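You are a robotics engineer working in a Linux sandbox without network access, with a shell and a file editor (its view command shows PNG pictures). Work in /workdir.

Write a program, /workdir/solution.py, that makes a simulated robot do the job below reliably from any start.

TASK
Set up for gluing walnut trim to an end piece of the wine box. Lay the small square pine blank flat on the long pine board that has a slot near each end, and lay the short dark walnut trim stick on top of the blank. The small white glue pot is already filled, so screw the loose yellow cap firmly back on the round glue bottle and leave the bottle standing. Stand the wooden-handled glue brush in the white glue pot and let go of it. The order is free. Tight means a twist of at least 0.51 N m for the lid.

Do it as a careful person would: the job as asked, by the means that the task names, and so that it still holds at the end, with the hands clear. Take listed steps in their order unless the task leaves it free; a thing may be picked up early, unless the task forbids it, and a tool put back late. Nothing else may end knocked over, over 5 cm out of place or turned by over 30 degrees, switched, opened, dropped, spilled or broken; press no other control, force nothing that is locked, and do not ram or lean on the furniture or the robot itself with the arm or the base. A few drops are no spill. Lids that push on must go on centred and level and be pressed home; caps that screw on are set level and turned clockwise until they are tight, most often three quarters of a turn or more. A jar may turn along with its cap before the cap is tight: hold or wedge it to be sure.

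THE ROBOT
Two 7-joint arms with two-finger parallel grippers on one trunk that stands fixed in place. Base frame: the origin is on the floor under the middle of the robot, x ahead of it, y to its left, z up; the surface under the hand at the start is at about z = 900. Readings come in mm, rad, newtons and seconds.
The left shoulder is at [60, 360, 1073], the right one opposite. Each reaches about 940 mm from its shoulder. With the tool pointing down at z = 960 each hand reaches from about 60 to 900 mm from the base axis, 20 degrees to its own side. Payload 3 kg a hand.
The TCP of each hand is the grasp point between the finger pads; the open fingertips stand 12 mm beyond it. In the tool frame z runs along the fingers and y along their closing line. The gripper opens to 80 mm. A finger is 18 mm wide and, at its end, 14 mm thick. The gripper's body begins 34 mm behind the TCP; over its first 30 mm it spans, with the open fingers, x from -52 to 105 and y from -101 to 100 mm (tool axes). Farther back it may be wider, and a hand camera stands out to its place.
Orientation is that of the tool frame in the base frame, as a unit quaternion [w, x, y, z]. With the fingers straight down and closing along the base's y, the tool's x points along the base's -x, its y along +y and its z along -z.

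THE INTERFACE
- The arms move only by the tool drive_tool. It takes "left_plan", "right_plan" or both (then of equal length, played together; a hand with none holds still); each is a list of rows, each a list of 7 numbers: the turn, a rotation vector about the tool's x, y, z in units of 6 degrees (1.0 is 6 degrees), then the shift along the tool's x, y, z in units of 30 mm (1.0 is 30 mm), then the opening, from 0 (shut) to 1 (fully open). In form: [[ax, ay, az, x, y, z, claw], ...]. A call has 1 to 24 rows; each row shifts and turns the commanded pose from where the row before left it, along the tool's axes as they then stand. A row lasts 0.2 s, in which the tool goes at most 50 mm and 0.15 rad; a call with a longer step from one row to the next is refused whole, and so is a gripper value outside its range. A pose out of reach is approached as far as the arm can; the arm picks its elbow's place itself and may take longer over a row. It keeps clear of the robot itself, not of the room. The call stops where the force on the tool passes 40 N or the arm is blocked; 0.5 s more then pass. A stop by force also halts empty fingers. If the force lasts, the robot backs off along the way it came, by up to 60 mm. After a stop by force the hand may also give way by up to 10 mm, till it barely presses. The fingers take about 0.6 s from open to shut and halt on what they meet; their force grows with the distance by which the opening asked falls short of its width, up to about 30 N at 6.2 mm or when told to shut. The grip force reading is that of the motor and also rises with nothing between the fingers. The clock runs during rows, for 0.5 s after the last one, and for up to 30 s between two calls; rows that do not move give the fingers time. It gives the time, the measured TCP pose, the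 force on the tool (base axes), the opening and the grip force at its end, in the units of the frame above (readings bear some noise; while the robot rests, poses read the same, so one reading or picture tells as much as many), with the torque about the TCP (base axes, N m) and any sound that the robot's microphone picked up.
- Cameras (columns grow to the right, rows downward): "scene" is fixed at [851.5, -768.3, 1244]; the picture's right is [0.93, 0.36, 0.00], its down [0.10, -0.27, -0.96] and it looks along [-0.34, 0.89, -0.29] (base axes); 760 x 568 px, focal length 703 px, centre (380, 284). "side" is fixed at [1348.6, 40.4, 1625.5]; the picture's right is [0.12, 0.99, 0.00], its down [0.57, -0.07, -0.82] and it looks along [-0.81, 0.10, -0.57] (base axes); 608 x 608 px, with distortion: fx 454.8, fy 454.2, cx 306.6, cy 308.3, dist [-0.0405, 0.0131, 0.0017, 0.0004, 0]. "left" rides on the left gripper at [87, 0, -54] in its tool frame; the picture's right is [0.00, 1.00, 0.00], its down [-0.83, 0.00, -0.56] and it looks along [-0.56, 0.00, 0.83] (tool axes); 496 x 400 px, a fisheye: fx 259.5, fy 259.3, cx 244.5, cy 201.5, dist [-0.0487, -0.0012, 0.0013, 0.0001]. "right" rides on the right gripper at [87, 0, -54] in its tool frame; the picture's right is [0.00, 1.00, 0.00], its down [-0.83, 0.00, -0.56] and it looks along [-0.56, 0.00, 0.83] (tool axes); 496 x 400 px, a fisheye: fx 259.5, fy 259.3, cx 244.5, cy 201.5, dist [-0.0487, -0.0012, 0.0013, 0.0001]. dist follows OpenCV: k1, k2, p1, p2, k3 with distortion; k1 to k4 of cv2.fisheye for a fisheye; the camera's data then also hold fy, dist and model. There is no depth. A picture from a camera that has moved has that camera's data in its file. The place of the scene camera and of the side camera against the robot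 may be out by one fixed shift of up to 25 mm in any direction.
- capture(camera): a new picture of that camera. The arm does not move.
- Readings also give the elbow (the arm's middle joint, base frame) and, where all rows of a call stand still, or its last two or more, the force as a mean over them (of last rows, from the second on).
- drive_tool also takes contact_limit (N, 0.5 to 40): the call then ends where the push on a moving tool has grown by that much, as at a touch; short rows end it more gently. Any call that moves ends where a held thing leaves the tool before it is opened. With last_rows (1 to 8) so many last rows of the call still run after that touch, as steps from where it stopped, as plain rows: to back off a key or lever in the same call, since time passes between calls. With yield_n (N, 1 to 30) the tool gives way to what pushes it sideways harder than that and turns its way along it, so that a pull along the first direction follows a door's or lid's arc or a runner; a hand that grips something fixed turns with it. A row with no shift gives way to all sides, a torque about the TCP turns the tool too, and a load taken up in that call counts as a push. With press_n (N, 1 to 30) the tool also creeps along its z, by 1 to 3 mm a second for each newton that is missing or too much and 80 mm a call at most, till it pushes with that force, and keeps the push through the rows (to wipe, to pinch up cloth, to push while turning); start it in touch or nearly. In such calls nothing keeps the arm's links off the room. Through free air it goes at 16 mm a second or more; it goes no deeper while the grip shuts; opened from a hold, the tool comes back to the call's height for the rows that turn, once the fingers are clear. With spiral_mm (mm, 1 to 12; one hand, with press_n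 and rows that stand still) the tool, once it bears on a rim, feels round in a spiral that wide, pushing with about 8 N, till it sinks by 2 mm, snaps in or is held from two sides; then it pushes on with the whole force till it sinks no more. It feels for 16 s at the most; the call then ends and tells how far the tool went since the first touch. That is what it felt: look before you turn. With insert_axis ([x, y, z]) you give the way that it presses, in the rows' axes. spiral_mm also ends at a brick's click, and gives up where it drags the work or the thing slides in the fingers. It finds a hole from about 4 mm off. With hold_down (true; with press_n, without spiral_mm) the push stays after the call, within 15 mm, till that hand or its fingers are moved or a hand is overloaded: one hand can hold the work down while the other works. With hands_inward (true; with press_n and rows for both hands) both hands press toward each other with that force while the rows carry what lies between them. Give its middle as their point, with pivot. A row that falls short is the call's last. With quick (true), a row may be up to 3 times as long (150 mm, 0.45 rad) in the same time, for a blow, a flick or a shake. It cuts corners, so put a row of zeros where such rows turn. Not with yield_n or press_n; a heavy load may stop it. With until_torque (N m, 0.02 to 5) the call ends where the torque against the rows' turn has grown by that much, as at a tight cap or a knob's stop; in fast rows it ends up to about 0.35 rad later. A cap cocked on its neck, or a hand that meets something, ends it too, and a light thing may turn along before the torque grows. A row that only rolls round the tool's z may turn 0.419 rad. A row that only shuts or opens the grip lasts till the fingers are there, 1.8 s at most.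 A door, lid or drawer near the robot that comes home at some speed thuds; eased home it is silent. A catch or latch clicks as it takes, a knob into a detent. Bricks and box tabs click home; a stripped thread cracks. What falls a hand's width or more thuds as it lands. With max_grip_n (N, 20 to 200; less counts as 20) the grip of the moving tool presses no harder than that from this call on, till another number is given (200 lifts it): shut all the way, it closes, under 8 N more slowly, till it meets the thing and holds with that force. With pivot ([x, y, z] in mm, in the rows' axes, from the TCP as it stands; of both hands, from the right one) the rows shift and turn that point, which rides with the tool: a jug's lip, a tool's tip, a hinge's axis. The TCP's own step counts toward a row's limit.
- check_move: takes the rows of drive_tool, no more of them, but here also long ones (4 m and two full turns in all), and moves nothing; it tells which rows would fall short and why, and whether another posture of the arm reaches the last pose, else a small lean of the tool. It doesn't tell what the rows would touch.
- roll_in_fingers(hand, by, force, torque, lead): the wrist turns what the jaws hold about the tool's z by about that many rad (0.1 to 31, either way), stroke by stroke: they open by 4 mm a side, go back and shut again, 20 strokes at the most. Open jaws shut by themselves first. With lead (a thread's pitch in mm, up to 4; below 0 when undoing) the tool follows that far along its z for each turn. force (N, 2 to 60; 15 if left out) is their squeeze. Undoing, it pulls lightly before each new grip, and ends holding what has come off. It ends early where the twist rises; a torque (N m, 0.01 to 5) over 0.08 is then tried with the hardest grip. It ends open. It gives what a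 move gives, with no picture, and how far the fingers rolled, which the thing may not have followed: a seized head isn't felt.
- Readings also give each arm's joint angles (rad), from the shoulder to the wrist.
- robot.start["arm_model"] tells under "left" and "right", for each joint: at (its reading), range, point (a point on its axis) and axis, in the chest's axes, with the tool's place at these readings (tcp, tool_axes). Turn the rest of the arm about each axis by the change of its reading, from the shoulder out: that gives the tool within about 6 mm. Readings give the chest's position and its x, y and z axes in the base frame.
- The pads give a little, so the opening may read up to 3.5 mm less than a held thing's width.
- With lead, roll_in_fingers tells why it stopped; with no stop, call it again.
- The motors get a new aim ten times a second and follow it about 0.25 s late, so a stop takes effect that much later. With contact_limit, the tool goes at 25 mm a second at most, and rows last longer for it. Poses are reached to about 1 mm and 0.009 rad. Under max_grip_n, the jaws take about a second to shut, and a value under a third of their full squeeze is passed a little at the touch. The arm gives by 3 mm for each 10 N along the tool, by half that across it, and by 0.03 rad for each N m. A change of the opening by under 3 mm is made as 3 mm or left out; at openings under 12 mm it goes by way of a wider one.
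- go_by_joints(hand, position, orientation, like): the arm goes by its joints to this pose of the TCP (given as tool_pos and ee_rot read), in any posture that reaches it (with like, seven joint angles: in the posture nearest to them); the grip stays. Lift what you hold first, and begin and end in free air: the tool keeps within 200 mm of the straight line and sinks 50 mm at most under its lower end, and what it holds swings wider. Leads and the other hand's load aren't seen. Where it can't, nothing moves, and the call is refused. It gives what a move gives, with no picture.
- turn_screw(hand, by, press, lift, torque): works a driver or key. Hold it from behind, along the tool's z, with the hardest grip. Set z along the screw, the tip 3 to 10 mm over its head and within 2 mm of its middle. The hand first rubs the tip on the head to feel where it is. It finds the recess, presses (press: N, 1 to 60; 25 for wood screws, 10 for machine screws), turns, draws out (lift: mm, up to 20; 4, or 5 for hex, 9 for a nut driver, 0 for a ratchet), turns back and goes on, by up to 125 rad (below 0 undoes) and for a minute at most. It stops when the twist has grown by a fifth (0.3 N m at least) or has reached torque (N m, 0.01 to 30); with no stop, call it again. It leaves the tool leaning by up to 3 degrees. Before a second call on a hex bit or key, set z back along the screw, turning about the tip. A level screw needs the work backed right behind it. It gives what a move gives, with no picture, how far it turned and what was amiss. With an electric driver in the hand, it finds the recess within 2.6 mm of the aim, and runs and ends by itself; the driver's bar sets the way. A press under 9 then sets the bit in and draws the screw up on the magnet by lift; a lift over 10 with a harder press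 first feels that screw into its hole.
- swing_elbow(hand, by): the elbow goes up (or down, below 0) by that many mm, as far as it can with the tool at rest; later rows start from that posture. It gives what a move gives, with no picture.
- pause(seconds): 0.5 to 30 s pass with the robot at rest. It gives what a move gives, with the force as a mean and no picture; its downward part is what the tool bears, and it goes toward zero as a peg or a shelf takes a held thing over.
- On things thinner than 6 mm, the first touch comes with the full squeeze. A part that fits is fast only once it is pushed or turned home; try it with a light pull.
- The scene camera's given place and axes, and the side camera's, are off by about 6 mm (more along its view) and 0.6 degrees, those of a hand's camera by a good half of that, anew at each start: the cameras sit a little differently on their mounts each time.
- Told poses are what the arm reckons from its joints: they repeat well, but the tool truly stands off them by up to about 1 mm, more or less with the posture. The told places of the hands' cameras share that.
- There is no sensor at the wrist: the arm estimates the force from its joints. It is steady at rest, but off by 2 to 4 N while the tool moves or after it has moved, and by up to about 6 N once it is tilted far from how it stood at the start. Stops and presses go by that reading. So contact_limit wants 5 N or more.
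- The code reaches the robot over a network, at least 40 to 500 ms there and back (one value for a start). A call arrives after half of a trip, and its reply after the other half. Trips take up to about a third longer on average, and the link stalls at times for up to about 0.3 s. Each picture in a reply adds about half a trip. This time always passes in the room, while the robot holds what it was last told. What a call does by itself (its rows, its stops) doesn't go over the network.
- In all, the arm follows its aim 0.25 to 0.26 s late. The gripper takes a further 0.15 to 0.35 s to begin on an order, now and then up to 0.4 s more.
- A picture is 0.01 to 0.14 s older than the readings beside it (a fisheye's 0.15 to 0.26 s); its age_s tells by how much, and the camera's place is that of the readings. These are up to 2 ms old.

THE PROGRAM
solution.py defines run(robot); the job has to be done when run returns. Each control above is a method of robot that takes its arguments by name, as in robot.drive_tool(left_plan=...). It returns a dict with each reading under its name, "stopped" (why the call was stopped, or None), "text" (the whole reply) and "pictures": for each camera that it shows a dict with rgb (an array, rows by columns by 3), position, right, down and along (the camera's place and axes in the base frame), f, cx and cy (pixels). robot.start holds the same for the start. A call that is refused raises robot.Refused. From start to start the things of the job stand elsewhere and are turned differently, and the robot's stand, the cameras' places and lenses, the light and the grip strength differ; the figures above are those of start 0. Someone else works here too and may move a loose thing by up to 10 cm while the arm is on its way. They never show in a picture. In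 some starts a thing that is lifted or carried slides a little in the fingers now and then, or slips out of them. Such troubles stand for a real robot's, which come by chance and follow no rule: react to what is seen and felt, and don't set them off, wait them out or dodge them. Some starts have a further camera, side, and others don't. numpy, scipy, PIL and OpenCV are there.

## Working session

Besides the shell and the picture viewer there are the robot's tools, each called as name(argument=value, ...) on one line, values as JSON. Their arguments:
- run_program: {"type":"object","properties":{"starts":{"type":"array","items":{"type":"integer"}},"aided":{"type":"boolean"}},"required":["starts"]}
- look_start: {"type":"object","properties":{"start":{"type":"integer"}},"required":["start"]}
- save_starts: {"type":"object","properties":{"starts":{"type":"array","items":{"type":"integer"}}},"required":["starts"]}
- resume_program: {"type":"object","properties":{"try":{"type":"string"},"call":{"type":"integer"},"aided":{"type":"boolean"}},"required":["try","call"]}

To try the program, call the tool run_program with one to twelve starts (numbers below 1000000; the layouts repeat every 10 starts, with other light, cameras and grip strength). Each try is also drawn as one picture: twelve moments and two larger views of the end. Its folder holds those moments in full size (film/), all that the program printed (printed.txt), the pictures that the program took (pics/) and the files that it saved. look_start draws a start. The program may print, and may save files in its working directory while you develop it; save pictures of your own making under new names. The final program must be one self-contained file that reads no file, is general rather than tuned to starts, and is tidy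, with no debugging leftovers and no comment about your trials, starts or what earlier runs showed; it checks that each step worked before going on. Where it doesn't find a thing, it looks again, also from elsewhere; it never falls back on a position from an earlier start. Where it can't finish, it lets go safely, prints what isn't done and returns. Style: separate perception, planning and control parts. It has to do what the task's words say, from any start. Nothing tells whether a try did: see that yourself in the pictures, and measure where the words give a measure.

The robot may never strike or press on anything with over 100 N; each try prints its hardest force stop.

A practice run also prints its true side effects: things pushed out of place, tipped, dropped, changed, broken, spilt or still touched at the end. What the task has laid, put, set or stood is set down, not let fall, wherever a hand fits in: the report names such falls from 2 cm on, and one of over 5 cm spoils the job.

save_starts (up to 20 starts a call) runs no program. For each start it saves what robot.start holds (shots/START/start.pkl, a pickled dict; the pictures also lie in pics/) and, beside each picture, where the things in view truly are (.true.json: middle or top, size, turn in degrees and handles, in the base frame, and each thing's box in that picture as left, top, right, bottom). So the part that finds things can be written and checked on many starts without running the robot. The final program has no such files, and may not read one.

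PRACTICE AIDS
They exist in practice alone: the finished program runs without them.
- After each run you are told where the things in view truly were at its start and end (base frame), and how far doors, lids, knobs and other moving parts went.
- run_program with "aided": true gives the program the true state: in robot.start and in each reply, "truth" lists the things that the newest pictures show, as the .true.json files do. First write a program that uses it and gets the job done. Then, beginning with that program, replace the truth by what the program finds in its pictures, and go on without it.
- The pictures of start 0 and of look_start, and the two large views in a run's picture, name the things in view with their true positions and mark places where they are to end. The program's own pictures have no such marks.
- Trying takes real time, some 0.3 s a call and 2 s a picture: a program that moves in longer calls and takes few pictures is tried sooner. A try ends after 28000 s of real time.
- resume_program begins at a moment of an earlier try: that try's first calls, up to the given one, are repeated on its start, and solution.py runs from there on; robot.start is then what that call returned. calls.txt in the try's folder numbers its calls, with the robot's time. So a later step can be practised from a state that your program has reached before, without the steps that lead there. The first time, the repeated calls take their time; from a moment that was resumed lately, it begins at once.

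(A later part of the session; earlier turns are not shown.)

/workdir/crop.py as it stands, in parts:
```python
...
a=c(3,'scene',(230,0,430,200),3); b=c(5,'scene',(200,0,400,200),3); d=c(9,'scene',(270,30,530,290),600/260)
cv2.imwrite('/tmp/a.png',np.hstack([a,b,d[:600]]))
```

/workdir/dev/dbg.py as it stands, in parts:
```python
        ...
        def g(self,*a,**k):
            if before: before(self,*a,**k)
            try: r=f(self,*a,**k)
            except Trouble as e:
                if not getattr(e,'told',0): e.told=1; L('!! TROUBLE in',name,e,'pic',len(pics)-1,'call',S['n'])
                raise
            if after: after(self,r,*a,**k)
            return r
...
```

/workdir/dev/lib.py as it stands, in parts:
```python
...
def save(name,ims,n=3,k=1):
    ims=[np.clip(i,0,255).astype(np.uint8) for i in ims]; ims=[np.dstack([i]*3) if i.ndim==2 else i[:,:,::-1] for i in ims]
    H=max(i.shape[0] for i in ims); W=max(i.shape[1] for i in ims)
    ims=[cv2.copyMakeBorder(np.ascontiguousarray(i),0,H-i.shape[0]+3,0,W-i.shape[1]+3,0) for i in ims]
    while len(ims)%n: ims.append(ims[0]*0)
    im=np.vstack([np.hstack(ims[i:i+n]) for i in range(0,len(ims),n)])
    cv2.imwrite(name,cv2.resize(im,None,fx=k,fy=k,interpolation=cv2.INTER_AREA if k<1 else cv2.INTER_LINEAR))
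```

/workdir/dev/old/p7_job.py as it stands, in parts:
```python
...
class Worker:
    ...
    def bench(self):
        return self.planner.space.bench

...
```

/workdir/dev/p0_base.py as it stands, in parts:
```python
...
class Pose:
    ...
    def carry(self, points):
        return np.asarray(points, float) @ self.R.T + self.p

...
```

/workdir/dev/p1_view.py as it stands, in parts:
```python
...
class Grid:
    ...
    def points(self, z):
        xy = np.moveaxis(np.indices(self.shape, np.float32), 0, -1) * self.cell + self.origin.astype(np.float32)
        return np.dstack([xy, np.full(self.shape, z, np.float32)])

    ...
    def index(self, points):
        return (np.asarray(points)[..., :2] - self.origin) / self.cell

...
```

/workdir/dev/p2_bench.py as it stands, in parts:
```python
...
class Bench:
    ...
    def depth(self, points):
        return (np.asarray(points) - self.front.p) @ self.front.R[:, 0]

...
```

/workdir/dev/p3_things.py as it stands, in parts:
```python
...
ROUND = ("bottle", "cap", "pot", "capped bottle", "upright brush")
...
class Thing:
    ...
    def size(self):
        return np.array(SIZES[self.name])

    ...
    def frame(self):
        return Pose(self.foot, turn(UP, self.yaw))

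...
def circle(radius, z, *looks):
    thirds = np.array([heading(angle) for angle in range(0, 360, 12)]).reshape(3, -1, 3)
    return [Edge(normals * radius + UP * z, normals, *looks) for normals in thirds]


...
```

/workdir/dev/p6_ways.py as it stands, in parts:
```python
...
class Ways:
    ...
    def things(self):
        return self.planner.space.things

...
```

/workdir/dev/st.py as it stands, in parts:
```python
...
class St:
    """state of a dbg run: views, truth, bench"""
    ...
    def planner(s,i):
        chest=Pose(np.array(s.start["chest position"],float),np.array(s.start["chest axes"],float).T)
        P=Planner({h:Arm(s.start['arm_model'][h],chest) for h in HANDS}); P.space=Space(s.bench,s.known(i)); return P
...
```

```bash
cd /workdir/dev; cat p9_job.py dbg.py st.py lib.py why.py build.py ed.py
```

```text
# ---------------------------------------------------------------- the job: its steps

ATTEMPTS = 4
TIGHT, FIRM = 0.51, 0.68


@dataclass(frozen=True)
class Step:
    """A part of the job: the things that it needs, how to do it, whether it is done and whether it may begin."""
    what: str
    names: tuple
    do: Callable
    done: Callable
    ready: Callable = lambda: True


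class Job(Watcher):
    def __init__(self, robot):
        super().__init__(robot)
        self.bottle_home = None
        self.twist = 0.0

    def take(self, name, plans):
        """Grips a thing from above."""
        plan = self.approach(plans, name)
        self.rig.jaws(plan.hand, plan.stops["grip"].opening)
        self.go(plan, "above", pace=STEADY, within=1.5)
        self.watch(plan.hand, roughly=(name,))
        self.go(plan, "grip", pace=SLOW, within=0.8)
        self.grip(plan.hand, name, WIDTHS[self.things[name].name])
        return plan

    def transfer(self, name, plans):
        """Picks a thing up and sets it down."""
        plan = self.take(name, plans)
        self.go(plan, "lift", "via", "over", pace=CAREFUL)
        self.watch(plan.hand, load=plan.stops["over"].load)
        plan = self.renewed(plan, "over")
        self.rig.move(plan.hand, plan["set"].raised(12), STEADY)
        self.go(plan, "set", pace=3, within=1.5)
        self.release(plan.hand, plan.stops["away"].opening)
        frame = plan["set"] @ plan["grip"].inverse() @ self.things[name].frame
        self.things[name] = replace(self.things[name], foot=frame.p, yaw=bearing(frame.R[:, 0]))
        self.go(plan, "away", pace=STEADY)
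        self.withdraw(plan.hand)

    def make_room(self, find_plan, names):
        """Unless there is a plan already, moves one of the named things so that there is."""
        if find_plan():
            return
        for name in (name for name in names if name in self.things and self.things[name].name in WIDTHS):
            swings = (0, 60, -60, 120, -120) if name == "brush" else (0,)
            for place, swing in itertools.product(self.ways.spare_places(name), swings):
                place = replace(place, yaw=place.yaw + swing)
                turns = (0, 40, -40, 80, -80) if name in ROUND else (0,)
                moves = self.ways.moves(name, [(partial(replace, place, yaw=place.yaw + by), abs(by) / 100) for by in turns])
                with self.space.supposing(**{name: place}):
                    helps = find_plan()
                if helps and self.best(moves):
                    if name == "bottle":
                        self.bottle_home = self.bottle_home or self.things[name]
                    return self.transfer(name, self.feasible(moves))
        raise Trouble("there is no room to work")

    def holdings(self, cappings):
        """The ways to hold the bottle that leave the other hand one of the `cappings`."""
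        for hold in self.feasible(self.ways.bottle_holdings()):
            links, hand = np.split(self.planner.body(hold.hand, hold.postures["grip"]), [-len(HAND_HULL)])
            with self.space.supposing(holder=Balls(hand)):
                works = self.best(cappings(other(hold.hand)), bodies={hold.hand: links})
            if works:
                yield hold

    def hold_bottle(self, cappings):
        """Holds the bottle with one hand and tells which hand is free."""
        hold = self.approach(self.holdings(cappings), "bottle")
        self.go(hold, "front", pace=STEADY, within=2)
        self.go(hold, "grip", pace=SLOW, within=1.2)
        self.grip(hold.hand, "bottle", SIZES["bottle"][0])
        self.things["holder"] = Balls(self.body(hold.hand)[-len(HAND_HULL):])
        return other(hold.hand)

    def cap_bottle(self):
        def can_turn():
            with self.space.supposing(cap=None):
                return next(self.holdings(self.ways.regrips), None)

        self.make_room(can_turn, ("bottle",))
        if "cap" in self.things:
            self.make_room(lambda: next(self.holdings(self.ways.cappings), None), ("cap",))
            plan = self.seat_cap(self.hold_bottle(self.ways.cappings))
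        else:
            plan = self.approach(self.feasible(self.ways.regrips(self.hold_bottle(self.ways.regrips))), "bottle")
            self.go(plan, "over", pace=STEADY, within=1.0)
        self.twist = self.screw(plan)
        self.let_go()
        self.check_bottle()

    def seat_cap(self, hand):
        """Fetches the cap and sets it level on the neck."""
        plan = self.take("cap", self.feasible(self.ways.cappings(hand)))
        self.go(plan, "lift", "near", pace=CAREFUL)
        self.watch(hand, "bottle", load=plan.stops["near"].load)
        plan = self.renewed(plan, "near")
        self.go(plan, "over", pace=STEADY, within=0.6)
        self.rig.move(hand, plan["seat"].raised(15), SLOW, 0.6)
        for spiral in ({}, {"spiral_mm": 5}, {"spiral_mm": 8}):
            self.rig.press(hand, 8, 8, **spiral)
            if self.rig.pose(hand).p[2] < plan["seat"].p[2] + 7:
                del self.held[hand], self.things["cap"]
                self.things["bottle"] = replace(self.things["bottle"], name="capped bottle")
                return plan
        raise Trouble("the cap does not go over the neck")

    def screw(self, plan):
        """Turns the seated cap clockwise, stroke by stroke, until it is tight; gives the twist reached."""
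        hand, twists = plan.hand, [0.0]
        start = Pose(at_height(self.rig.pose(hand).p, plan["seat"].p[2] - 1), plan["seat"].R)
        for _ in range(7):
            self.rig.jaws(hand, 52)
            self.rig.move(hand, start, STEADY, 1.2)
            if self.rig.jaws(hand, 0) < WIDTHS["cap"] - 4:
                raise Trouble("the cap is not on the neck")
            pose = self.rig.pose(hand)
            if self.rig.drive(hand, pose.line_to(pose.swung(UP, 15 - STROKE), 1, 4), press_n=8, until_torque=0.45):
                twists.append(self.rig.tighten(hand, FIRM))
            if max(twists) >= FIRM or len(twists) > 3:
                break
        self.rig.jaws(hand, 60)
        return max(twists)

    def check_bottle(self):
        """Looks whether the bottle has its cap on, and finds the cap if not."""
        bottle = self.things["bottle"]
        try:
            self.inspect("bottle")
        except Trouble:
            if "cap" in self.things:
                raise
            with self.space.supposing(bottle=replace(bottle, name="bottle"), cap=Thing("cap", bottle.foot)):
                self.inspect("bottle", "cap")
                found = self.things
            self.things.update(found)
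            self.twist = 0.0

    def return_bottle(self):
        home = self.bottle_home
        places = [(partial(replace, self.things["bottle"], foot=home.foot, yaw=home.yaw + by), abs(by) / 20) for by in (0, -15, 15)]
        self.transfer("bottle", self.feasible(self.ways.moves("bottle", places)))
        self.inspect("bottle")
        if np.linalg.norm(self.things["bottle"].foot - home.foot) < 25:
            self.bottle_home = None

    def drag(self, goal):
        plan = self.approach(self.feasible(self.ways.blank_drags(goal)), "blank")
        self.rig.jaws(plan.hand, plan.stops["touch"].opening)
        self.go(plan, "above", pace=STEADY, within=1.5)
        self.rig.move(plan.hand, plan["touch"].raised(5), SLOW, 1.5)
        self.rig.press(plan.hand, 7)
        pose = self.rig.pose(plan.hand)
        via, end = (Pose(at_height(plan[name].p, pose.p[2]), plan[name].R) for name in ("via", "end"))
        if self.rig.drive(plan.hand, pose.line_to(via, 9, 3) + via.line_to(end, 9, 3) + [end] * 2, press_n=7):
            raise Trouble("the blank does not slide")
        self.things["blank"] = goal
        self.rig.move(plan.hand, self.rig.pose(plan.hand).raised(25), SLOW, 12)
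        self.rig.jaws(plan.hand, 80)
        self.go(plan, "away")
        self.watch(plan.hand, "blank")
        self.withdraw(plan.hand)

    def edge_place(self):
        """The place at the bench's edge that the blank is best dragged to, to be laid from there."""
        found = []
        for taking in itertools.islice(self.feasible(self.ways.edge_takings()), 60):
            hand, place, side, roll = taking.draft.args
            with self.space.supposing(blank=place):
                laying = self.best(self.ways.blank_layings([hand], [side], [roll]))
            dragging = laying and self.best(self.ways.blank_drags(place))
            if dragging:
                found.append((taking.cost + laying.cost + dragging.cost, place))
            if len(found) == 8:
                break
        return min(found, key=lambda entry: entry[0])[1] if found else None

    def lay_blank(self):
        if self.things["blank"].foot[2] < BENCH + 2:
            self.lift_blank()
        blank, board = self.things["blank"], self.things["board"]
        centred = Thing("blank", board.top, blank.yaw + wrap(board.yaw - blank.yaw, 90))
        if blank.foot[2] > BENCH + 2 and not self.lies_on("blank", "board", 12, 7) and self.best(self.ways.blank_drags(centred)):
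            self.drag(centred)
            self.inspect("board", "blank")

    def lift_blank(self):
        """The blank is too wide for the jaws, so it is slid over the bench's edge and taken by its faces."""
        if not self.best(self.ways.blank_layings()):
            self.make_room(self.edge_place, ("trim", "cap", "brush", "bottle"))
            self.drag(self.edge_place())
        plan = self.approach(self.feasible(self.ways.blank_layings()), "blank", measure=False)
        self.rig.jaws(plan.hand, plan.stops["grip"].opening)
        self.go(plan, "front", pace=STEADY, within=1.5)
        self.go(plan, "grip", pace=4, within=1.0)
        self.grip(plan.hand, "blank", WIDTHS["blank"])
        self.go(plan, "lift", "tipping", "tipped", pace=STEADY)
        self.go(plan, "via", "over", pace=CAREFUL)
        self.watch(plan.hand, roughly=("board",), load=plan.stops["over"].load)
        self.rig.move(plan.hand, plan["set"].raised(10), STEADY)
        self.go(plan, "set", pace=3, within=1.5)
        self.release(plan.hand, 45)
        self.rig.jaws(plan.hand, 80)
        self.things["blank"] = replace(self.things["blank"], foot=self.things["board"].top, yaw=self.things["board"].yaw)
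        self.go(plan, "steep", pace=8, within=1.5)
        self.go(plan, "low", "out", pace=3, within=1.5)
        self.go(plan, "away", pace=STEADY)
        self.withdraw(plan.hand)
        self.inspect("board", "blank")

    def lay_trim(self):
        self.make_room(lambda: self.best(self.ways.trim_layings()), ("trim", "bottle"))
        self.transfer("trim", self.feasible(self.ways.trim_layings()))
        self.inspect("blank", "trim")

    def stand_brush(self):
        self.make_room(lambda: self.best(self.ways.brush_standings()), ("brush", "bottle"))
        plan = self.take("brush", self.feasible(self.ways.brush_standings()))
        hand, axis = plan.hand, plan["grip"].R.T @ heading(self.things["brush"].yaw)
        dip = -np.degrees(np.arcsin((self.rig.pose(hand).R @ axis)[2]))
        self.go(plan, "lift", "turning", "turned", "tipped", "near", pace=CAREFUL)
        self.watch(hand, roughly=("pot",), load=plan.stops["near"].load)
        self.go(plan, "over", pace=STEADY, within=1.0)
        upright = plan["set"].swung(np.cross(UP, -plan["set"].R[:, 2]), dip)
        self.rig.move(hand, upright.raised(self.rig.touch_down(hand, upright) + 1.2), SLOW, 0.6)
        self.rig.ease_open(hand)
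        self.release(hand, plan.stops["away"].opening)
        self.things["brush"] = Thing("upright brush", self.things["pot"].foot + UP * POT_FLOOR)
        self.go(plan, "away", pace=8)
        self.withdraw(plan.hand)
        self.check_brush()

    def check_brush(self):
        pot = self.things["pot"]
        if sum(handle_shows(view, pot) for view in self.views_round(pot.top)) < 2:
            self.things["brush"] = Thing("brush", pot.foot)
            self.inspect("brush", "pot")

    def let_go(self):
        """Puts back what is still carried, the way it came, and takes the hands clear, the upper one first."""
        for hand in sorted(HANDS, key=lambda hand: ("holder" in self.things and self.held.get(hand) == "bottle")):
            name = self.held.get(hand)
            if name and self.rig.jaws(hand, 0, 4) < 4:
                self.things[name] = replace(self.things[name], foot=at_height(self.rig.pose(hand).p, BENCH))
            elif name:
                while self.trails[hand]:
                    self.rig.move(hand, self.trails[hand].pop(), STEADY, 2.5)
            if self.rig.claws[hand] == 0:
                self.release(hand, self.openings[hand])
            if not self.held:
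                self.things.pop("holder", None)
            self.withdraw(hand)
            if self.held:
                self.rest(hand)

    def lies_on(self, name, base, along, across):
        offset = self.things[base].frame.local(self.things[name].foot) - UP * SIZES[base][2]
        return bool((np.abs(offset) < [along, across, 2]).all())

    def steps(self):
        blank_laid = partial(self.lies_on, "blank", "board", 30, 16)
        return [Step("screwing the cap tight", ("bottle", "cap"), self.cap_bottle, lambda: self.twist >= TIGHT),
                Step("putting the bottle back", ("bottle",), self.return_bottle, lambda: self.bottle_home is None),
                Step("laying the blank on the board", ("board", "blank"), self.lay_blank, blank_laid),
                Step("laying the trim on the blank", ("board", "blank", "trim"), self.lay_trim,
                     partial(self.lies_on, "trim", "blank", 15, 15), blank_laid),
                Step("standing the brush in the pot", ("pot", "brush"), self.stand_brush,
                     lambda: self.things["brush"].name == "upright brush")]

    def is_done(self, step):
        return not self.missing.intersection(step.names) and step.done()

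    def check(self, names):
        """Looks again at the named things."""
        if "bottle" in names:
            self.check_bottle()
        if "brush" in names and self.things["brush"].name == "upright brush":
            self.check_brush()
        due = [name for name in names if name in self.things and name != "bottle" and self.things[name].name in OUTLINES]
        while due:
            together = [name for name in due if np.linalg.norm(self.things[name].foot - self.things[due[0]].foot) < 100]
            self.inspect(*together)
            due = [name for name in due if name not in together]

    def attempt(self, step):
        """Tries a step until it is done, clearing up and looking again after any trouble."""
        troubled = False
        for _ in range(ATTEMPTS):
            try:
                if troubled:
                    self.let_go()
                    self.check(step.names)
                troubled = False
                if step.done() or not step.ready():
                    return
                step.do()
            except Trouble as trouble:
                print(f"While {step.what}: {trouble}.")
                troubled = True
        self.let_go()

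    def work(self):
        self.survey()
        for _ in range(2):
            for step in self.steps():
                if not self.missing.intersection(step.names):
                    self.attempt(step)
            self.check([name for name in THINGS if name not in self.missing])
            if all(map(self.is_done, self.steps())):
                return


def run(robot):
    job = Job(robot)
    try:
        job.work()
    except Trouble as trouble:
        print(f"Stopped: {trouble}.")
        job.let_go()
    for step in job.steps():
        if not job.is_done(step):
            print(f"Not done: {step.what}.")
import pickle as _pk, time as _tm, traceback as _tb
_NAMES=dict(blank='square pine blank',board='slotted pine board',trim='short walnut trim',bottle='round glue bottle',cap='lid',brush='glue brush',pot='glue pot')
_run=run
def run(robot):
    np.set_printoptions(precision=1,suppress=True,linewidth=170)
    log=open('log.txt','w'); truth={}; inh={}; pics=[]; S={}; t0=_tm.time()
    def L(*a): print(f"{S['job'].rig.readings['t']:6.1f}" if 'job' in S else '',*a,file=log,flush=True)
    def wrapm(cls,name,before=None,after=None):
        f=getattr(cls,name)
        def g(self,*a,**k):
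            if before: before(self,*a,**k)
            try: r=f(self,*a,**k)
            except Trouble as e:
                if not getattr(e,'told',0): e.told=1; L('!! TROUBLE in',name,e,'pic',len(pics)-1,'call',S['n'])
                raise
            if after: after(self,r,*a,**k)
            return r
        setattr(cls,name,g)
    def called(rig,r,c,**a):
        S['n']=S.get('n',0)+1
        for x in r.get('truth') or []:
            for k,v in _NAMES.items():
                if x['name']==v and 'centre' in x:
                    o=truth.get(k); j=S.get('job'); h=next((h for h,n in j.held.items() if n==k),None) if j else None
                    if h and k!='bottle' or h and 'holder' not in j.things:
                        P=rig.pose(h); rel=P.local(np.array(x['centre'],float)); 
                        ax=np.degrees(np.arccos(np.clip(P.R[2]@inh[k][1],-1,1)))-x['tilt'] if k in inh else 0
                        if k not in inh: inh[k]=[rel,P.R[2].copy(),0]
                        elif np.linalg.norm(rel-inh[k][0])>2.2 or abs(ax-inh[k][2])>1.5: L('   INHAND',k,'moved',rel-inh[k][0],'tilt off %.1f'%ax,x['centre'],x['yaw'],x['tilt']); inh[k][0]=rel; inh[k][2]=ax
                    else:
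                        was=inh.pop(k,None)
                        if o and (was or np.linalg.norm(np.subtract(o['centre'],x['centre']))>2.5 or abs(o['tilt']-x['tilt'])>1): L('   truth',k,x['centre'],x['yaw'],x['tilt'])
                    truth[k]=x
        if c=='capture':
            j=S['job']; pics.append((a['camera'],r['pictures'][a['camera']],rig.width(a['camera']),dict(truth),rig.readings['t'],{k:(t.name,t.foot,t.yaw) for k,t in j.things.items() if k in THINGS}))
        if r.get('stopped'): L('   stopped:',r['stopped'][:150])
        if 'hear' in r['text'] or 'sound' in r['text'].lower(): L('   text:',r['text'][-200:].replace('\n',' '))
    wrapm(Rig,'call',after=called)
    def st(rig,h): return f"p={rig.pose(h).p} w={rig.width(h)} F={rig.readings[h+'_ft_force']}"
    def err(j,k):
        t=j.things[k]; s=f"{k} {t.foot} {t.yaw:.0f} s{t.score:.2f}"
        if k in truth: s+=f" err {(t.foot-truth[k]['centre'])[:2]} {wrap(t.yaw-truth[k]['yaw'],180) if k not in ROUND else 0:.0f}"
        return s
    def d(p): return 'NONE' if p is None else f"{p.hand} c{p.cost:.1f} "+getattr(getattr(p.draft,'func',None),'__name__','')+' '+' '.join(str((a.yaw,a.lean,a.opening,a.along)) if isinstance(a,Grip) else f'{a:.0f}' if isinstance(a,(int,float)) else '' for a in p.draft.args[1:])
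    wrapm(Job,'__init__',after=lambda j,r,*a:S.update(job=j))
    def surveyed(j,r):
        S['survey']=len(pics); L('survey',len(pics),'views, real',round(_tm.time()-t0),'call',S['n'],j.space.bench.front.p,[m.p for m in j.rig.mounts.values()])
        for k in j.things: L('  ',err(j,k))
    wrapm(Job,'survey',after=surveyed)
    for n in ('cap_bottle','check','return_bottle','lay_blank','lay_trim','stand_brush','let_go','transfer','drag','inspect','sweep','check_brush','seat_cap','screw'):
        if hasattr(Job,n): wrapm(Job,n,before=lambda j,*a,n=n,**k:L('==',n,[x for x in a if isinstance(x,str)],'call',S['n'],'pic',len(pics),'real',round(_tm.time()-t0)))
    wrapm(Job,'inspect',after=lambda j,r,*a,**k:[L('  ',err(j,n)) for n in a])
    wrapm(Job,'begin',after=lambda j,r,*a,**k:(r is None or len(r.stops)>2) and L('  begin',d(r)))
    wrapm(Job,'onward',after=lambda j,r,p,a:r is None and L('  onward fails',a,d(p),j.rig.posture(p.hand).round(2),p.postures[a].round(2)))
    wrapm(Job,'travel',after=lambda j,r,h,g:r or L('  no route',h))
    wrapm(Job,'watch',after=lambda j,r,h,e=None,*a,**k:e and L('  watch pic',len(pics)-1,err(j,e)))
    wrapm(Job,'go',after=lambda j,r,p,*n,**k:len(p.stops)>3 and L('  at',n[-1],st(j.rig,p.hand)))
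    wrapm(Job,'grip',after=lambda j,r,h,n,w:L('  grip',n,j.rig.width(h),j.rig.readings[h+'_grasp_force']))
    wrapm(Rig,'press',after=lambda g,r,h,*a,**k:L('  press',k,st(g,h)))
    wrapm(Rig,'touch_down',after=lambda g,r,h,p:L('  touch %.1f'%r,'gap',np.array(g.pose(h).gap(p)).round(2).tolist()))
    wrapm(Rig,'ease_open',before=lambda g,h:L('  ease',st(g,h),truth.get('brush')),after=lambda g,r,h:L('  eased',truth.get('brush')))
    wrapm(Rig,'twist',after=lambda g,r,h,*a:L('  twist %.2f'%r,'yaw %.0f'%bearing(g.pose(h).R[:,0]),st(g,h)))
    try: _run(robot)
    except Exception: L(_tb.format_exc()); print(_tb.format_exc()[-700:])
    j=S['job']; b=j.space.bench
    L('end real',round(_tm.time()-t0),'twist',j.twist)
    _pk.dump(dict(start={k:v for k,v in robot.start.items() if k!='pictures'},pics=pics,n=S.get('survey'),mounts={h:(m.p,m.R) for h,m in j.rig.mounts.items()},
        bench=b and (b.front.p,b.front.R,b.grid.origin,b.grid.cell,b.grid.shape,b.bare,b.heights)),open('state.pkl','wb'))
from lib import *
import pickle
class St:
    """state of a dbg run: views, truth, bench"""
    def __init__(s,run):
        S=s.S=pickle.load(open(f'/workdir/runs/{run}/state.pkl','rb'))
        s.mounts={h:Pose(*m) for h,m in S['mounts'].items()}; s.n=S['n']; s.pics=S['pics']; s.start=S['start']
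        b=S['bench']; s.bench=Bench(Pose(b[0],b[1]),Grid(b[2],b[3],b[4]),b[5],b[6])
    def view(s,i): p=s.pics[i]; return View(p[0],p[1],p[2],s.mounts)
    def known(s,i): return {k:Thing(*v) for k,v in s.pics[i][5].items()}
    def truth(s,i,k,name=None):
        t=s.pics[i][3][k]; c=np.array(t['centre'],float); name=name or k
        return Thing(name,c-UP*SIZES[k][2]/2,t['yaw'])
    def planner(s,i):
        chest=Pose(np.array(s.start["chest position"],float),np.array(s.start["chest axes"],float).T)
        P=Planner({h:Arm(s.start['arm_model'][h],chest) for h in HANDS}); P.space=Space(s.bench,s.known(i)); return P
def crop(v,p,r=70,k=4,cue=None):
    u=v.project(np.array([p]))[0]; im=v.rgb if cue is None else np.dstack([np.clip(v.cues[cue]*255,0,255)]*3)
    return cv2.resize(cv2.getRectSubPix(np.ascontiguousarray(im,np.float32),(2*r,2*r),tuple(map(float,u))),None,fx=k,fy=k,interpolation=cv2.INTER_CUBIC)
def edge_scores(views,t):
    return np.array([np.nanmean(np.clip(p[:,0]-p[:,1],-.5,1)) if np.isfinite(p).any() else np.nan for p in profiles(views,t,np.array([-2.2,2.2]))]).round(2).tolist()
import os,glob,pickle,time,sys
_d=os.path.dirname(os.path.abspath(__file__))
for _f in sorted(glob.glob(_d+'/p[0-9]*.py')): exec(compile(open(_f).read(),_f,'exec'))
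np.set_printoptions(precision=1,suppress=True,linewidth=170)
def save(name,ims,n=3,k=1):
    ims=[np.clip(i,0,255).astype(np.uint8) for i in ims]; ims=[np.dstack([i]*3) if i.ndim==2 else i[:,:,::-1] for i in ims]
    H=max(i.shape[0] for i in ims); W=max(i.shape[1] for i in ims)
    ims=[cv2.copyMakeBorder(np.ascontiguousarray(i),0,H-i.shape[0]+3,0,W-i.shape[1]+3,0) for i in ims]
    while len(ims)%n: ims.append(ims[0]*0)
    im=np.vstack([np.hstack(ims[i:i+n]) for i in range(0,len(ims),n)])
    cv2.imwrite(name,cv2.resize(im,None,fx=k,fy=k,interpolation=cv2.INTER_AREA if k<1 else cv2.INTER_LINEAR))
import sys; sys.path.insert(0,'/workdir/dev'); sys.path.insert(0,'/tmp')
from p import *
from collections import Counter
def blame(P,pts,rad,touch=()):
    g={'clutter':(P.space.to_clutter(pts)-rad).min(),'bench':(P.space.to_bench(pts)-rad).min()}
    g|={n:(t.distance(pts)-rad).min() for n,t in P.space.things.items() if n not in touch}
    return g
def why(P,plans,bodies=None,limit=600,seeds=30):
    C=Counter(); rng=np.random.default_rng(0); plans=list(plans)
    if len(plans)>limit: plans=[plans[k] for k in rng.choice(len(plans),limit,replace=False)]
    for plan in plans:
        stops=plan.draft(); arm=P.arms[plan.hand]
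        if not stops: C['nodraft']+=1; continue
        far=[n for n,s in stops.items() if np.linalg.norm(s.pose.backed(207).p-arm.shoulder)>=810]
        if far: C[plan.hand[0]+' far '+far[0]]+=1; continue
        legs=[];prev=None;bad=None
        for n,s in stops.items():
            leg=prev.line_to(s.pose,30,12) if prev else [s.pose]; prev=s.pose; legs+=[(n,x) for x in leg]
            hb=hand_balls(s.opening); g=blame(P,placed(hb,*stacked(leg)),hb[:,3],s.touching)
            if len(s.load): g|={'L'+k:v for k,v in blame(P,placed(s.load,*stacked(leg)),0,s.touching).items() if k!='bench'}
            k=min(g,key=g.get)
            if g[k]<0: bad=f'{plan.hand[0]} {n} hits {k}'; break
        if bad: C[bad]+=1; continue
        q=P.scatter(plan.hand,arm.at,seeds); oth=(bodies or {}).get(other(plan.hand),np.array([[0,0,5000.,1]]))
        for j,(n,x) in enumerate(legs):
            now,e=arm.solve(np.tile(x.p,(len(q),1)),np.tile(x.R,(len(q),1,1)),q,40 if j==0 else 4,j==0)
            ok=(e<3)&(arm.slack(now)>0.15)
            if not ok.any():
                b=e.argmin(); sl=np.minimum(now[b]-arm.low,arm.high-now[b]); bad=f'{plan.hand[0]} {n} IK '+(f'q{sl.argmin()+1}' if sl.min()<0.15 else 'reach'); break
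            now=now[ok]; r=P.arm_room(plan.hand,now,oth)-12
            if r.max()<0:
                c=arm.link_centres(*arm.frames(now[r.argmax()][None]))[0]; m=arm.links>=3; g=blame(P,c[m],arm.balls[m,3]); k=min(g,key=g.get)
                bad=f'{plan.hand[0]} {n} arm {k if g[k]<12 else "self"}'; break
            q=now[r>0]
        C[bad or plan.hand[0]+' OK']+=1
    print('   ',dict(C.most_common(14)),'OK',C['l OK'],C['r OK'])
import sys,glob,os
os.chdir(os.path.dirname(os.path.abspath(__file__)))
def source(extra=()):
    return '\n\n'.join(open(f).read().strip('\n')+'\n' for f in sorted(glob.glob('p[0-9]*.py'))+list(extra))
if __name__=='__main__':
    open('../solution.py','w').write(source(sys.argv[1:]))
def sub(f,a,b,n=1):
    f='/workdir/dev/'+f; s=open(f).read(); assert s.count(a)==n,(f,a,s.count(a)); open(f,'w').write(s.replace(a,b))
def between(f,a,b,new):
    f='/workdir/dev/'+f; s=open(f).read(); i=s.index(a); j=s.index(b,i) if b else len(s); open(f,'w').write(s[:i]+new+s[j:])
```

```bash
cd /workdir/dev; ls /workdir /workdir/runs | head -100
```

```text
/workdir:
crop.py
dev
lst.py
mm.py
mont.py
pics
runs
shots
solution.py
start0

/workdir/runs:
002_start0
003_start0
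003_start10
004_start0
004_start10
005_start0
006_start0
007_start0
007_start10
008_start0
008_start10
009_start1
009_start2
010_start0
011_start11
011_start12
011_start13
011_start14
011_start15
011_start16
011_start17
011_start18
011_start19
012_start20
012_start23
013_start20
013_start23
013_start25
013_start27
013_start28
014_start20
015_start20
016_start20
017_start20
018_start27
019_start20
020_start27
021_start27
022_start20
023_start30
023_start31
023_start32
023_start33
023_start34
023_start35
023_start36
023_start37
023_start38
023_start39
```

```bash
cd /workdir; for s in 31 36; do echo ---- $s; grep -v "  at " runs/023_start$s/log.txt | cut -c1-190 | head -90; done
```

```text
---- 31
 252.5 == sweep [] call 149 pic 31 real 414
 442.0 == sweep [] call 270 pic 60 real 516
 584.0 survey 87 views, real 595 call 379 [221.2   0.  900. ] [array([-0.2,  3.8,  4.8]), array([-1.2,  2.5, -3.1])]
 584.0    board [ 480.1 -311.9  900. ] 90 s1.00 err [0.1 0.1] -0
 584.0    bottle [449.4  71.  900. ] 0 s1.00 err [0.4 0. ] 0
 584.0    cap [400.2 -21.4 900. ] 0 s1.00 err [0.2 0.6] 0
 584.0    brush [347.3 292.1 900. ] 89 s0.97 err [1.3 1.1] -0
 584.0    trim [ 403.8 -411.8  900. ] 87 s1.00 err [0.8 0.2] -0
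 584.0    blank [ 280.9 -213.7  900. ] 172 s1.00 err [-0.1  0.3] -1
 584.0 == cap_bottle [] call 379 pic 87 real 595
 584.0 == transfer ['cap'] call 379 pic 87 real 682
 622.2   begin left c2.2 moving  (300, 18, 60, 0)  14 0
 626.5   watch pic 88 cap [400.9 -21.7 900. ] 0 s1.00 err [0.9 0.3] 0
 634.1   grip cap 38.6 35.1
 644.0    truth cap [595.0, -60.0, 910.0] -50.0 0
 657.2   begin left c1.1 holding 15 87
 661.0   watch pic 92 bottle [447.4  69.9 900. ] 0 s0.71 err [-1.6 -1.1] 0
 667.5   grip bottle 57.4 34.2
 667.5 == seat_cap ['right'] call 418 pic 93 real 744
 673.6   begin right c2.0 capping (90, 0, 60, 0) 90
 678.6   watch pic 94 cap [594.2 -59.2 900. ] 40 s1.00 err [-0.8  0.8] 0
 686.4   grip cap 38.4 35.6
 692.8   watch pic 96 bottle [448.6  72.  900. ] 0 s0.97 err [-0.4  1. ] 0
 697.5   press {} p=[ 448.9   72.  1071.3] w=38.4 F=[0.7, -1.0, 8.0]
 697.5 == screw [] call 438 pic 97 real 774
 699.1    truth cap [449.0, 71.0, 1065.0] -90.0 0
 734.0    stopped: stopped in row 17 (right hand): the torque grew by the amount asked; the commanded pose is now the measured one
 742.5   twist -0.17 yaw -155 p=[ 449.8   71.8 1069.8] w=38.8 F=[0.2, -0.1, 0.1]
 751.8   twist 0.31 yaw -156 p=[ 449.8   71.7 1069.8] w=38.8 F=[-0.6, 0.0, -0.1]
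 761.1   twist 0.41 yaw -158 p=[ 449.8   71.6 1069.8] w=38.8 F=[0.6, -0.7, -0.1]
 770.5   twist 0.36 yaw -159 p=[ 449.8   71.5 1069.7] w=38.8 F=[0.8, -1.0, -0.2]
 779.8   twist 0.75 yaw -161 p=[ 449.8   71.4 1069.7] w=38.8 F=[0.7, -0.7, -0.5]
 781.0 == let_go [] call 498 pic 97 real 853
 796.7 == inspect ['bottle'] call 509 pic 97 real 864
 824.6    bottle [449.2  71.2 900. ] 0 s1.00 err [0.2 0.2] 0
 824.6 == lay_blank [] call 527 pic 100 real 879
 824.6 !! TROUBLE in lay_blank there is no room to work pic 99 call 527
 824.6 == let_go [] call 527 pic 100 real 2188
 857.1 == check [] call 529 pic 100 real 2200
 857.1 == inspect ['board'] call 529 pic 100 real 2200
 877.9    board [ 480.1 -311.8  900. ] 90 s1.00 err [0.1 0.2] -0
 877.9 == inspect ['blank'] call 544 pic 103 real 2212
 902.1    blank [ 281.  -213.6  900. ] 172 s1.00 err [0.  0.4] -1
 902.1 == lay_blank [] call 561 pic 106 real 2226
 902.1 !! TROUBLE in lay_blank there is no room to work pic 105 call 561
 902.1 == let_go [] call 561 pic 106 real 3247
 934.5 == check [] call 563 pic 106 real 3258
 934.5 == inspect ['board'] call 563 pic 106 real 3258
 951.1    board [ 480.1 -312.1  900. ] 90 s1.00 err [ 0.1 -0.1] -0
 951.1 == inspect ['blank'] call 574 pic 109 real 3269
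 972.8    blank [ 281.  -213.4  900. ] 173 s1.00 err [0.  0.6] -0
 972.8 == lay_blank [] call 590 pic 112 real 3283
 972.8 !! TROUBLE in lay_blank there is no room to work pic 111 call 590
 972.8 == let_go [] call 590 pic 112 real 4415
1005.2 == check [] call 592 pic 112 real 4424
1005.2 == inspect ['board'] call 592 pic 112 real 4424
1025.2    board [ 480.3 -312.1  900. ] 90 s1.00 err [ 0.3 -0.1] -0
1025.2 == inspect ['blank'] call 607 pic 115 real 4434
1047.8    blank [ 281.1 -213.6  900. ] 172 s1.00 err [0.1 0.4] -1
1047.8 == lay_blank [] call 623 pic 118 real 4446
1047.8 !! TROUBLE in lay_blank there is no room to work pic 117 call 623
1047.8 == let_go [] call 623 pic 118 real 5251
1080.2 == check [] call 625 pic 118 real 5260
1080.2 == inspect ['bottle'] call 625 pic 118 real 5260
1100.6    bottle [449.3  71.2 900. ] 0 s1.00 err [0.3 0.2] 0
1100.6 == inspect ['board'] call 639 pic 121 real 5270
1117.2    board [ 480.1 -311.9  900. ] 90 s1.00 err [0.1 0.1] -0
1117.2 == inspect ['brush'] call 652 pic 124 real 5279
1148.8    brush [346.5 292.1 900. ] 89 s1.00 err [0.5 1.1] 0
1148.8 == inspect ['trim'] call 671 pic 127 real 5295
1167.2    trim [ 403.5 -411.7  900. ] 87 s1.00 err [0.5 0.3] -0
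1167.2 == inspect ['blank'] call 684 pic 130 real 5305
1190.8    blank [ 281.1 -213.6  900. ] 173 s1.00 err [0.1 0.4] -0
1190.8 == lay_blank [] call 700 pic 133 real 5318
1190.8 !! TROUBLE in lay_blank there is no room to work pic 132 call 700
1190.8 == let_go [] call 700 pic 133 real 6026
1223.2 == check [] call 702 pic 133 real 6037
1223.2 == inspect ['board'] call 702 pic 133 real 6037
1242.0    board [ 480.3 -312.2  900. ] 90 s1.00 err [ 0.3 -0.2] -0
1242.0 == inspect ['blank'] call 716 pic 136 real 6047
1265.9    blank [ 281.1 -213.7  900. ] 173 s1.00 err [0.1 0.3] -0
1265.9 == lay_blank [] call 732 pic 139 real 6060
1265.9 !! TROUBLE in lay_blank there is no room to work pic 138 call 732
1265.9 == let_go [] call 732 pic 139 real 6810
1298.5 == check [] call 734 pic 139 real 6820
1298.5 == inspect ['board'] call 734 pic 139 real 6820
1319.6    board [ 480.4 -312.2  900. ] 90 s1.00 err [ 0.4 -0.2] -0
1319.6 == inspect ['blank'] call 749 pic 142 real 6830
1343.3    blank [ 280.9 -213.7  900. ] 172 s1.00 err [-0.1  0.3] -1
1343.3 == lay_blank [] call 765 pic 145 real 6841
---- 36
 268.1 == sweep [] call 151 pic 31 real 408
 449.1 == sweep [] call 255 pic 55 real 502
 575.8 survey 73 views, real 568 call 337 [470.1   0.  900. ] [array([ 2.9,  0.3, -4.9]), array([ 2.7, -0. ,  2.2])]
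 575.8    board [738.2  35.1 900. ] 90 s1.00 err [-0.8  0.1] 0
 575.8    bottle [573.1 303.2 900. ] 0 s1.00 err [-0.9  0.2] 0
 575.8    pot [759.6 368.1 900. ] 0 s0.78 err [-1.4  0.1] 0
 575.8    cap [649.  302.5 900. ] 0 s1.00 err [-1.   0.5] 0
 575.8    brush [656.9 549.5 900. ] 87 s1.00 err [-1.1  1.5] -0
 575.8    blank [524.   74.3 900. ] 58 s1.00 err [-1.   0.3] 0
 575.8 == cap_bottle [] call 337 pic 73 real 568
 575.8 == transfer ['cap'] call 337 pic 73 real 616
 616.1   begin left c4.7 moving  (300, 30, 60, 0)  14 0
 621.8   watch pic 74 cap [649.8 302.2 900. ] 0 s1.00 err [-0.2  0.2] 0
 630.8   grip cap 38.7 34.3
 643.1    truth cap [615.0, -25.0, 910.0] -170.0 0
 661.4   begin right c0.7 holding 345 78
 666.1   watch pic 78 bottle [573.9 302.8 900. ] 0 s0.90 err [-0.1 -0.2] 0
 673.4   grip bottle 57.0 34.3
 673.4 == seat_cap ['left'] call 377 pic 79 real 710
 678.3   begin left c0.2 capping (30, 0, 60, 0) 30
 683.1   watch pic 80 cap [614.3 -24.8 900. ] -80 s1.00 err [-0.7  0.2] 0
 692.6   grip cap 38.7 34.0
 700.4   watch pic 82 bottle [573.2 303.6 900. ] 0 s1.00 err [-0.8  0.6] 0
 709.1   press {} p=[ 573.3  302.8 1071.4] w=38.7 F=[1.6, 0.0, 8.6]
 709.1 == screw [] call 401 pic 83 real 746
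 710.8    truth cap [574.0, 303.0, 1064.0] -90.0 0
 744.7    stopped: stopped in row 17 (left hand): the torque grew by the amount asked; the commanded pose is now the measured one
 754.2   twist -0.16 yaw 148 p=[ 573.5  303.3 1070.4] w=38.4 F=[1.5, 1.2, 0.1]
 764.5   twist 0.33 yaw 147 p=[ 573.2  303.  1070.5] w=38.4 F=[0.2, -1.6, 0.2]
 775.0   twist 0.66 yaw 145 p=[ 573.4  302.8 1070.6] w=38.4 F=[-0.6, -2.0, 0.3]
 776.4 == let_go [] call 443 pic 83 real 808
 784.9    truth bottle [573.0, 299.0, 984.0] -100.0 0
 784.9    truth cap [573.0, 299.0, 1062.0] 17.0 0
 791.6 == inspect ['bottle'] call 453 pic 83 real 818
 814.0    bottle [571.6 299.5 900. ] 0 s1.00 err [-1.4  0.5] 0
 814.0 == lay_blank [] call 468 pic 86 real 829
 814.0 == drag [] call 468 pic 86 real 895
 846.0   begin left c1.0 dragging  90 0
 850.4   watch pic 87 blank [523.5  74.2 900. ] 58 s1.00 err [-1.5  0.2] 0
 857.5   press {} p=[529.9  70.3 930.2] w=43.8 F=[0.2, 0.9, 6.3]
 861.0    truth blank [495.0, 115.0, 909.0] 89.0 0
 866.7   watch pic 88 blank [493.7 114.7 900. ] 89 s1.00 err [-1.3 -0.3] 0
 880.9   begin right c1.2 laying 3 -1 3 50 0
 895.7   grip blank 17.7 34.1
 910.5    INHAND blank moved [-0.4  1.8 -0.4] tilt off 1.6 [743.0, 35.0, 957.0] 90.0 40
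 911.8    truth blank [740.0, 35.0, 954.0] 90.0 34
 913.0    truth blank [734.0, 35.0, 946.0] 90.0 24
 915.0    truth blank [741.0, 36.0, 927.0] 90.0 0
 925.2 == inspect ['board', 'blank'] call 521 pic 92 real 952
 955.4    board [738.7  35.3 900. ] 90 s0.91 err [-0.3  0.3] 0
 955.4    blank [739.6  36.3 918. ] 90 s0.95 err [-1.4  0.3] -0
 955.4 == stand_brush [] call 539 pic 95 real 967
 970.8   begin left c2.3 standing (180, 10, 36.0, -50) 140 60 0
 975.6   watch pic 96 brush [657.4 549.  900. ] 87 s1.00 err [-0.6  1. ] 0
 984.3   grip brush 13.2 33.7
 993.3 !! TROUBLE in watch the pot is not where it was pic 98 call 562
 993.3 == let_go [] call 562 pic 99 real 998
1006.6    truth brush [658.0, 548.0, 905.0] 87.0 0
1013.5 == check [] call 574 pic 99 real 1009
1013.5 == inspect ['pot'] call 574 pic 99 real 1009
1037.4    pot [760.2 368.3 900. ] 0 s0.83 err [-0.8  0.3] 0
1037.4 == inspect ['brush'] call 589 pic 102 real 1022
1057.2    brush [657.  549.3 900. ] 87 s1.00 err [-1.   1.3] 0
1057.2 == stand_brush [] call 600 pic 105 real 1035
1069.0   begin left c2.9 standing (180, 10, 36.0, -50) 140 60 0
1073.7   watch pic 106 brush [657.2 549.3 900. ] 87 s1.00 err [-0.8  1.3] 0
1083.7   grip brush 13.2 33.9
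1092.1 !! TROUBLE in watch the pot is not where it was pic 108 call 622
1092.1 == let_go [] call 622 pic 109 real 1067
1106.3    truth brush [657.0, 548.0, 905.0] 87.0 0
1113.2 == check [] call 634 pic 109 real 1080
1113.2 == inspect ['pot'] call 634 pic 109 real 1080
1136.7    pot [760.2 368.2 900. ] 0 s0.90 err [-0.8  0.2] 0
1136.7 == inspect ['brush'] call 649 pic 112 real 1093
1156.8    brush [656.  548.7 900. ] 87 s1.00 err [-1.   0.7] -0
1156.8 == stand_brush [] call 661 pic 115 real 1105
1168.2   begin left c2.6 standing (180, 10, 36.0, -50) 140 60 0
1172.9   watch pic 116 brush [656.4 548.5 900. ] 87 s1.00 err [-0.6  0.5] 0
1181.6   grip brush 13.2 34.2
1190.1 !! TROUBLE in watch the pot is not where it was pic 118 call 682
1190.1 == let_go [] call 682 pic 119 real 1137
1204.0    truth brush [656.0, 547.0, 905.0] 87.0 0
1210.3 == check [] call 694 pic 119 real 1150
1210.3 == inspect ['pot'] call 694 pic 119 real 1150
1233.7    pot [760.1 368.3 900. ] 0 s0.85 err [-0.9  0.3] 0
1233.7 == inspect ['brush'] call 709 pic 122 real 1163
1254.7    brush [655.3 548.7 900. ] 87 s1.00 err [-0.7  1.7] -0
1254.7 == stand_brush [] call 721 pic 125 real 1175
1267.0   begin left c2.6 standing (180, 10, 36.0, -50) 140 60 0
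1271.7   watch pic 126 brush [656.  548.4 900. ] 87 s1.00 err [-0.   1.4] -0
```

```bash
cd /workdir/dev; cat > /tmp/m2.py <<'E'
import sys; sys.path.insert(0,'/workdir/dev')
from st import *
def draw(P,extra=()):
    sp=P.space; g=sp.bench.grid; H=sp.clutter
    im=cv2.applyColorMap(np.clip((H-903)/250*255,0,255).astype(np.uint8),cv2.COLORMAP_VIRIDIS)[:,:,::-1].copy()
    im[(H<=903.5)]=(235,225,200); im[(H<=903.5)&~sp.bench.bare]=(200,190,170); im[sp.bench.depth(g.points(900))<0]=(90,90,90)
    k=2; im=cv2.resize(im,None,fx=k,fy=k,interpolation=cv2.INTER_NEAREST)
    px=lambda p:tuple(int(v) for v in (g.index(p)[::-1]+.5)*k)
    for t in list(sp.things.values())+list(extra):
        if t.name in ROUND: cv2.circle(im,px(t.foot),int(t.size[0]/2/5*k),(255,0,0),1)
        else:
            c=t.frame.carry(np.array([[1,1,0],[1,-1,0],[-1,-1,0],[-1,1,0]])*t.size/2); cv2.polylines(im,[np.array([px(p) for p in c])],True,(255,0,0),1)
    for a in P.arms.values(): cv2.circle(im,px(a.shoulder),28,(0,0,255),1)
    return im[::-1,::-1]
if __name__=='__main__':
    ims=[]
    for r in sys.argv[1:]:
        s=St(r); P=s.planner(s.n+1 if s.n+1<len(s.pics) else -1); im=draw(P); ims.append(im)
    save('/tmp/a.png',ims,2)
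E
python3 /tmp/m2.py 023_start31; ls ../runs/023_start31 ../shots
```

```text
../runs/023_start31:
calls.txt
film
film.png
log.txt
pics
printed.txt
solution.py
state.pkl

../shots:
0
1
10
11
12
13
14
15
16
17
18
19
2
3
4
5
6
7
8
9
```

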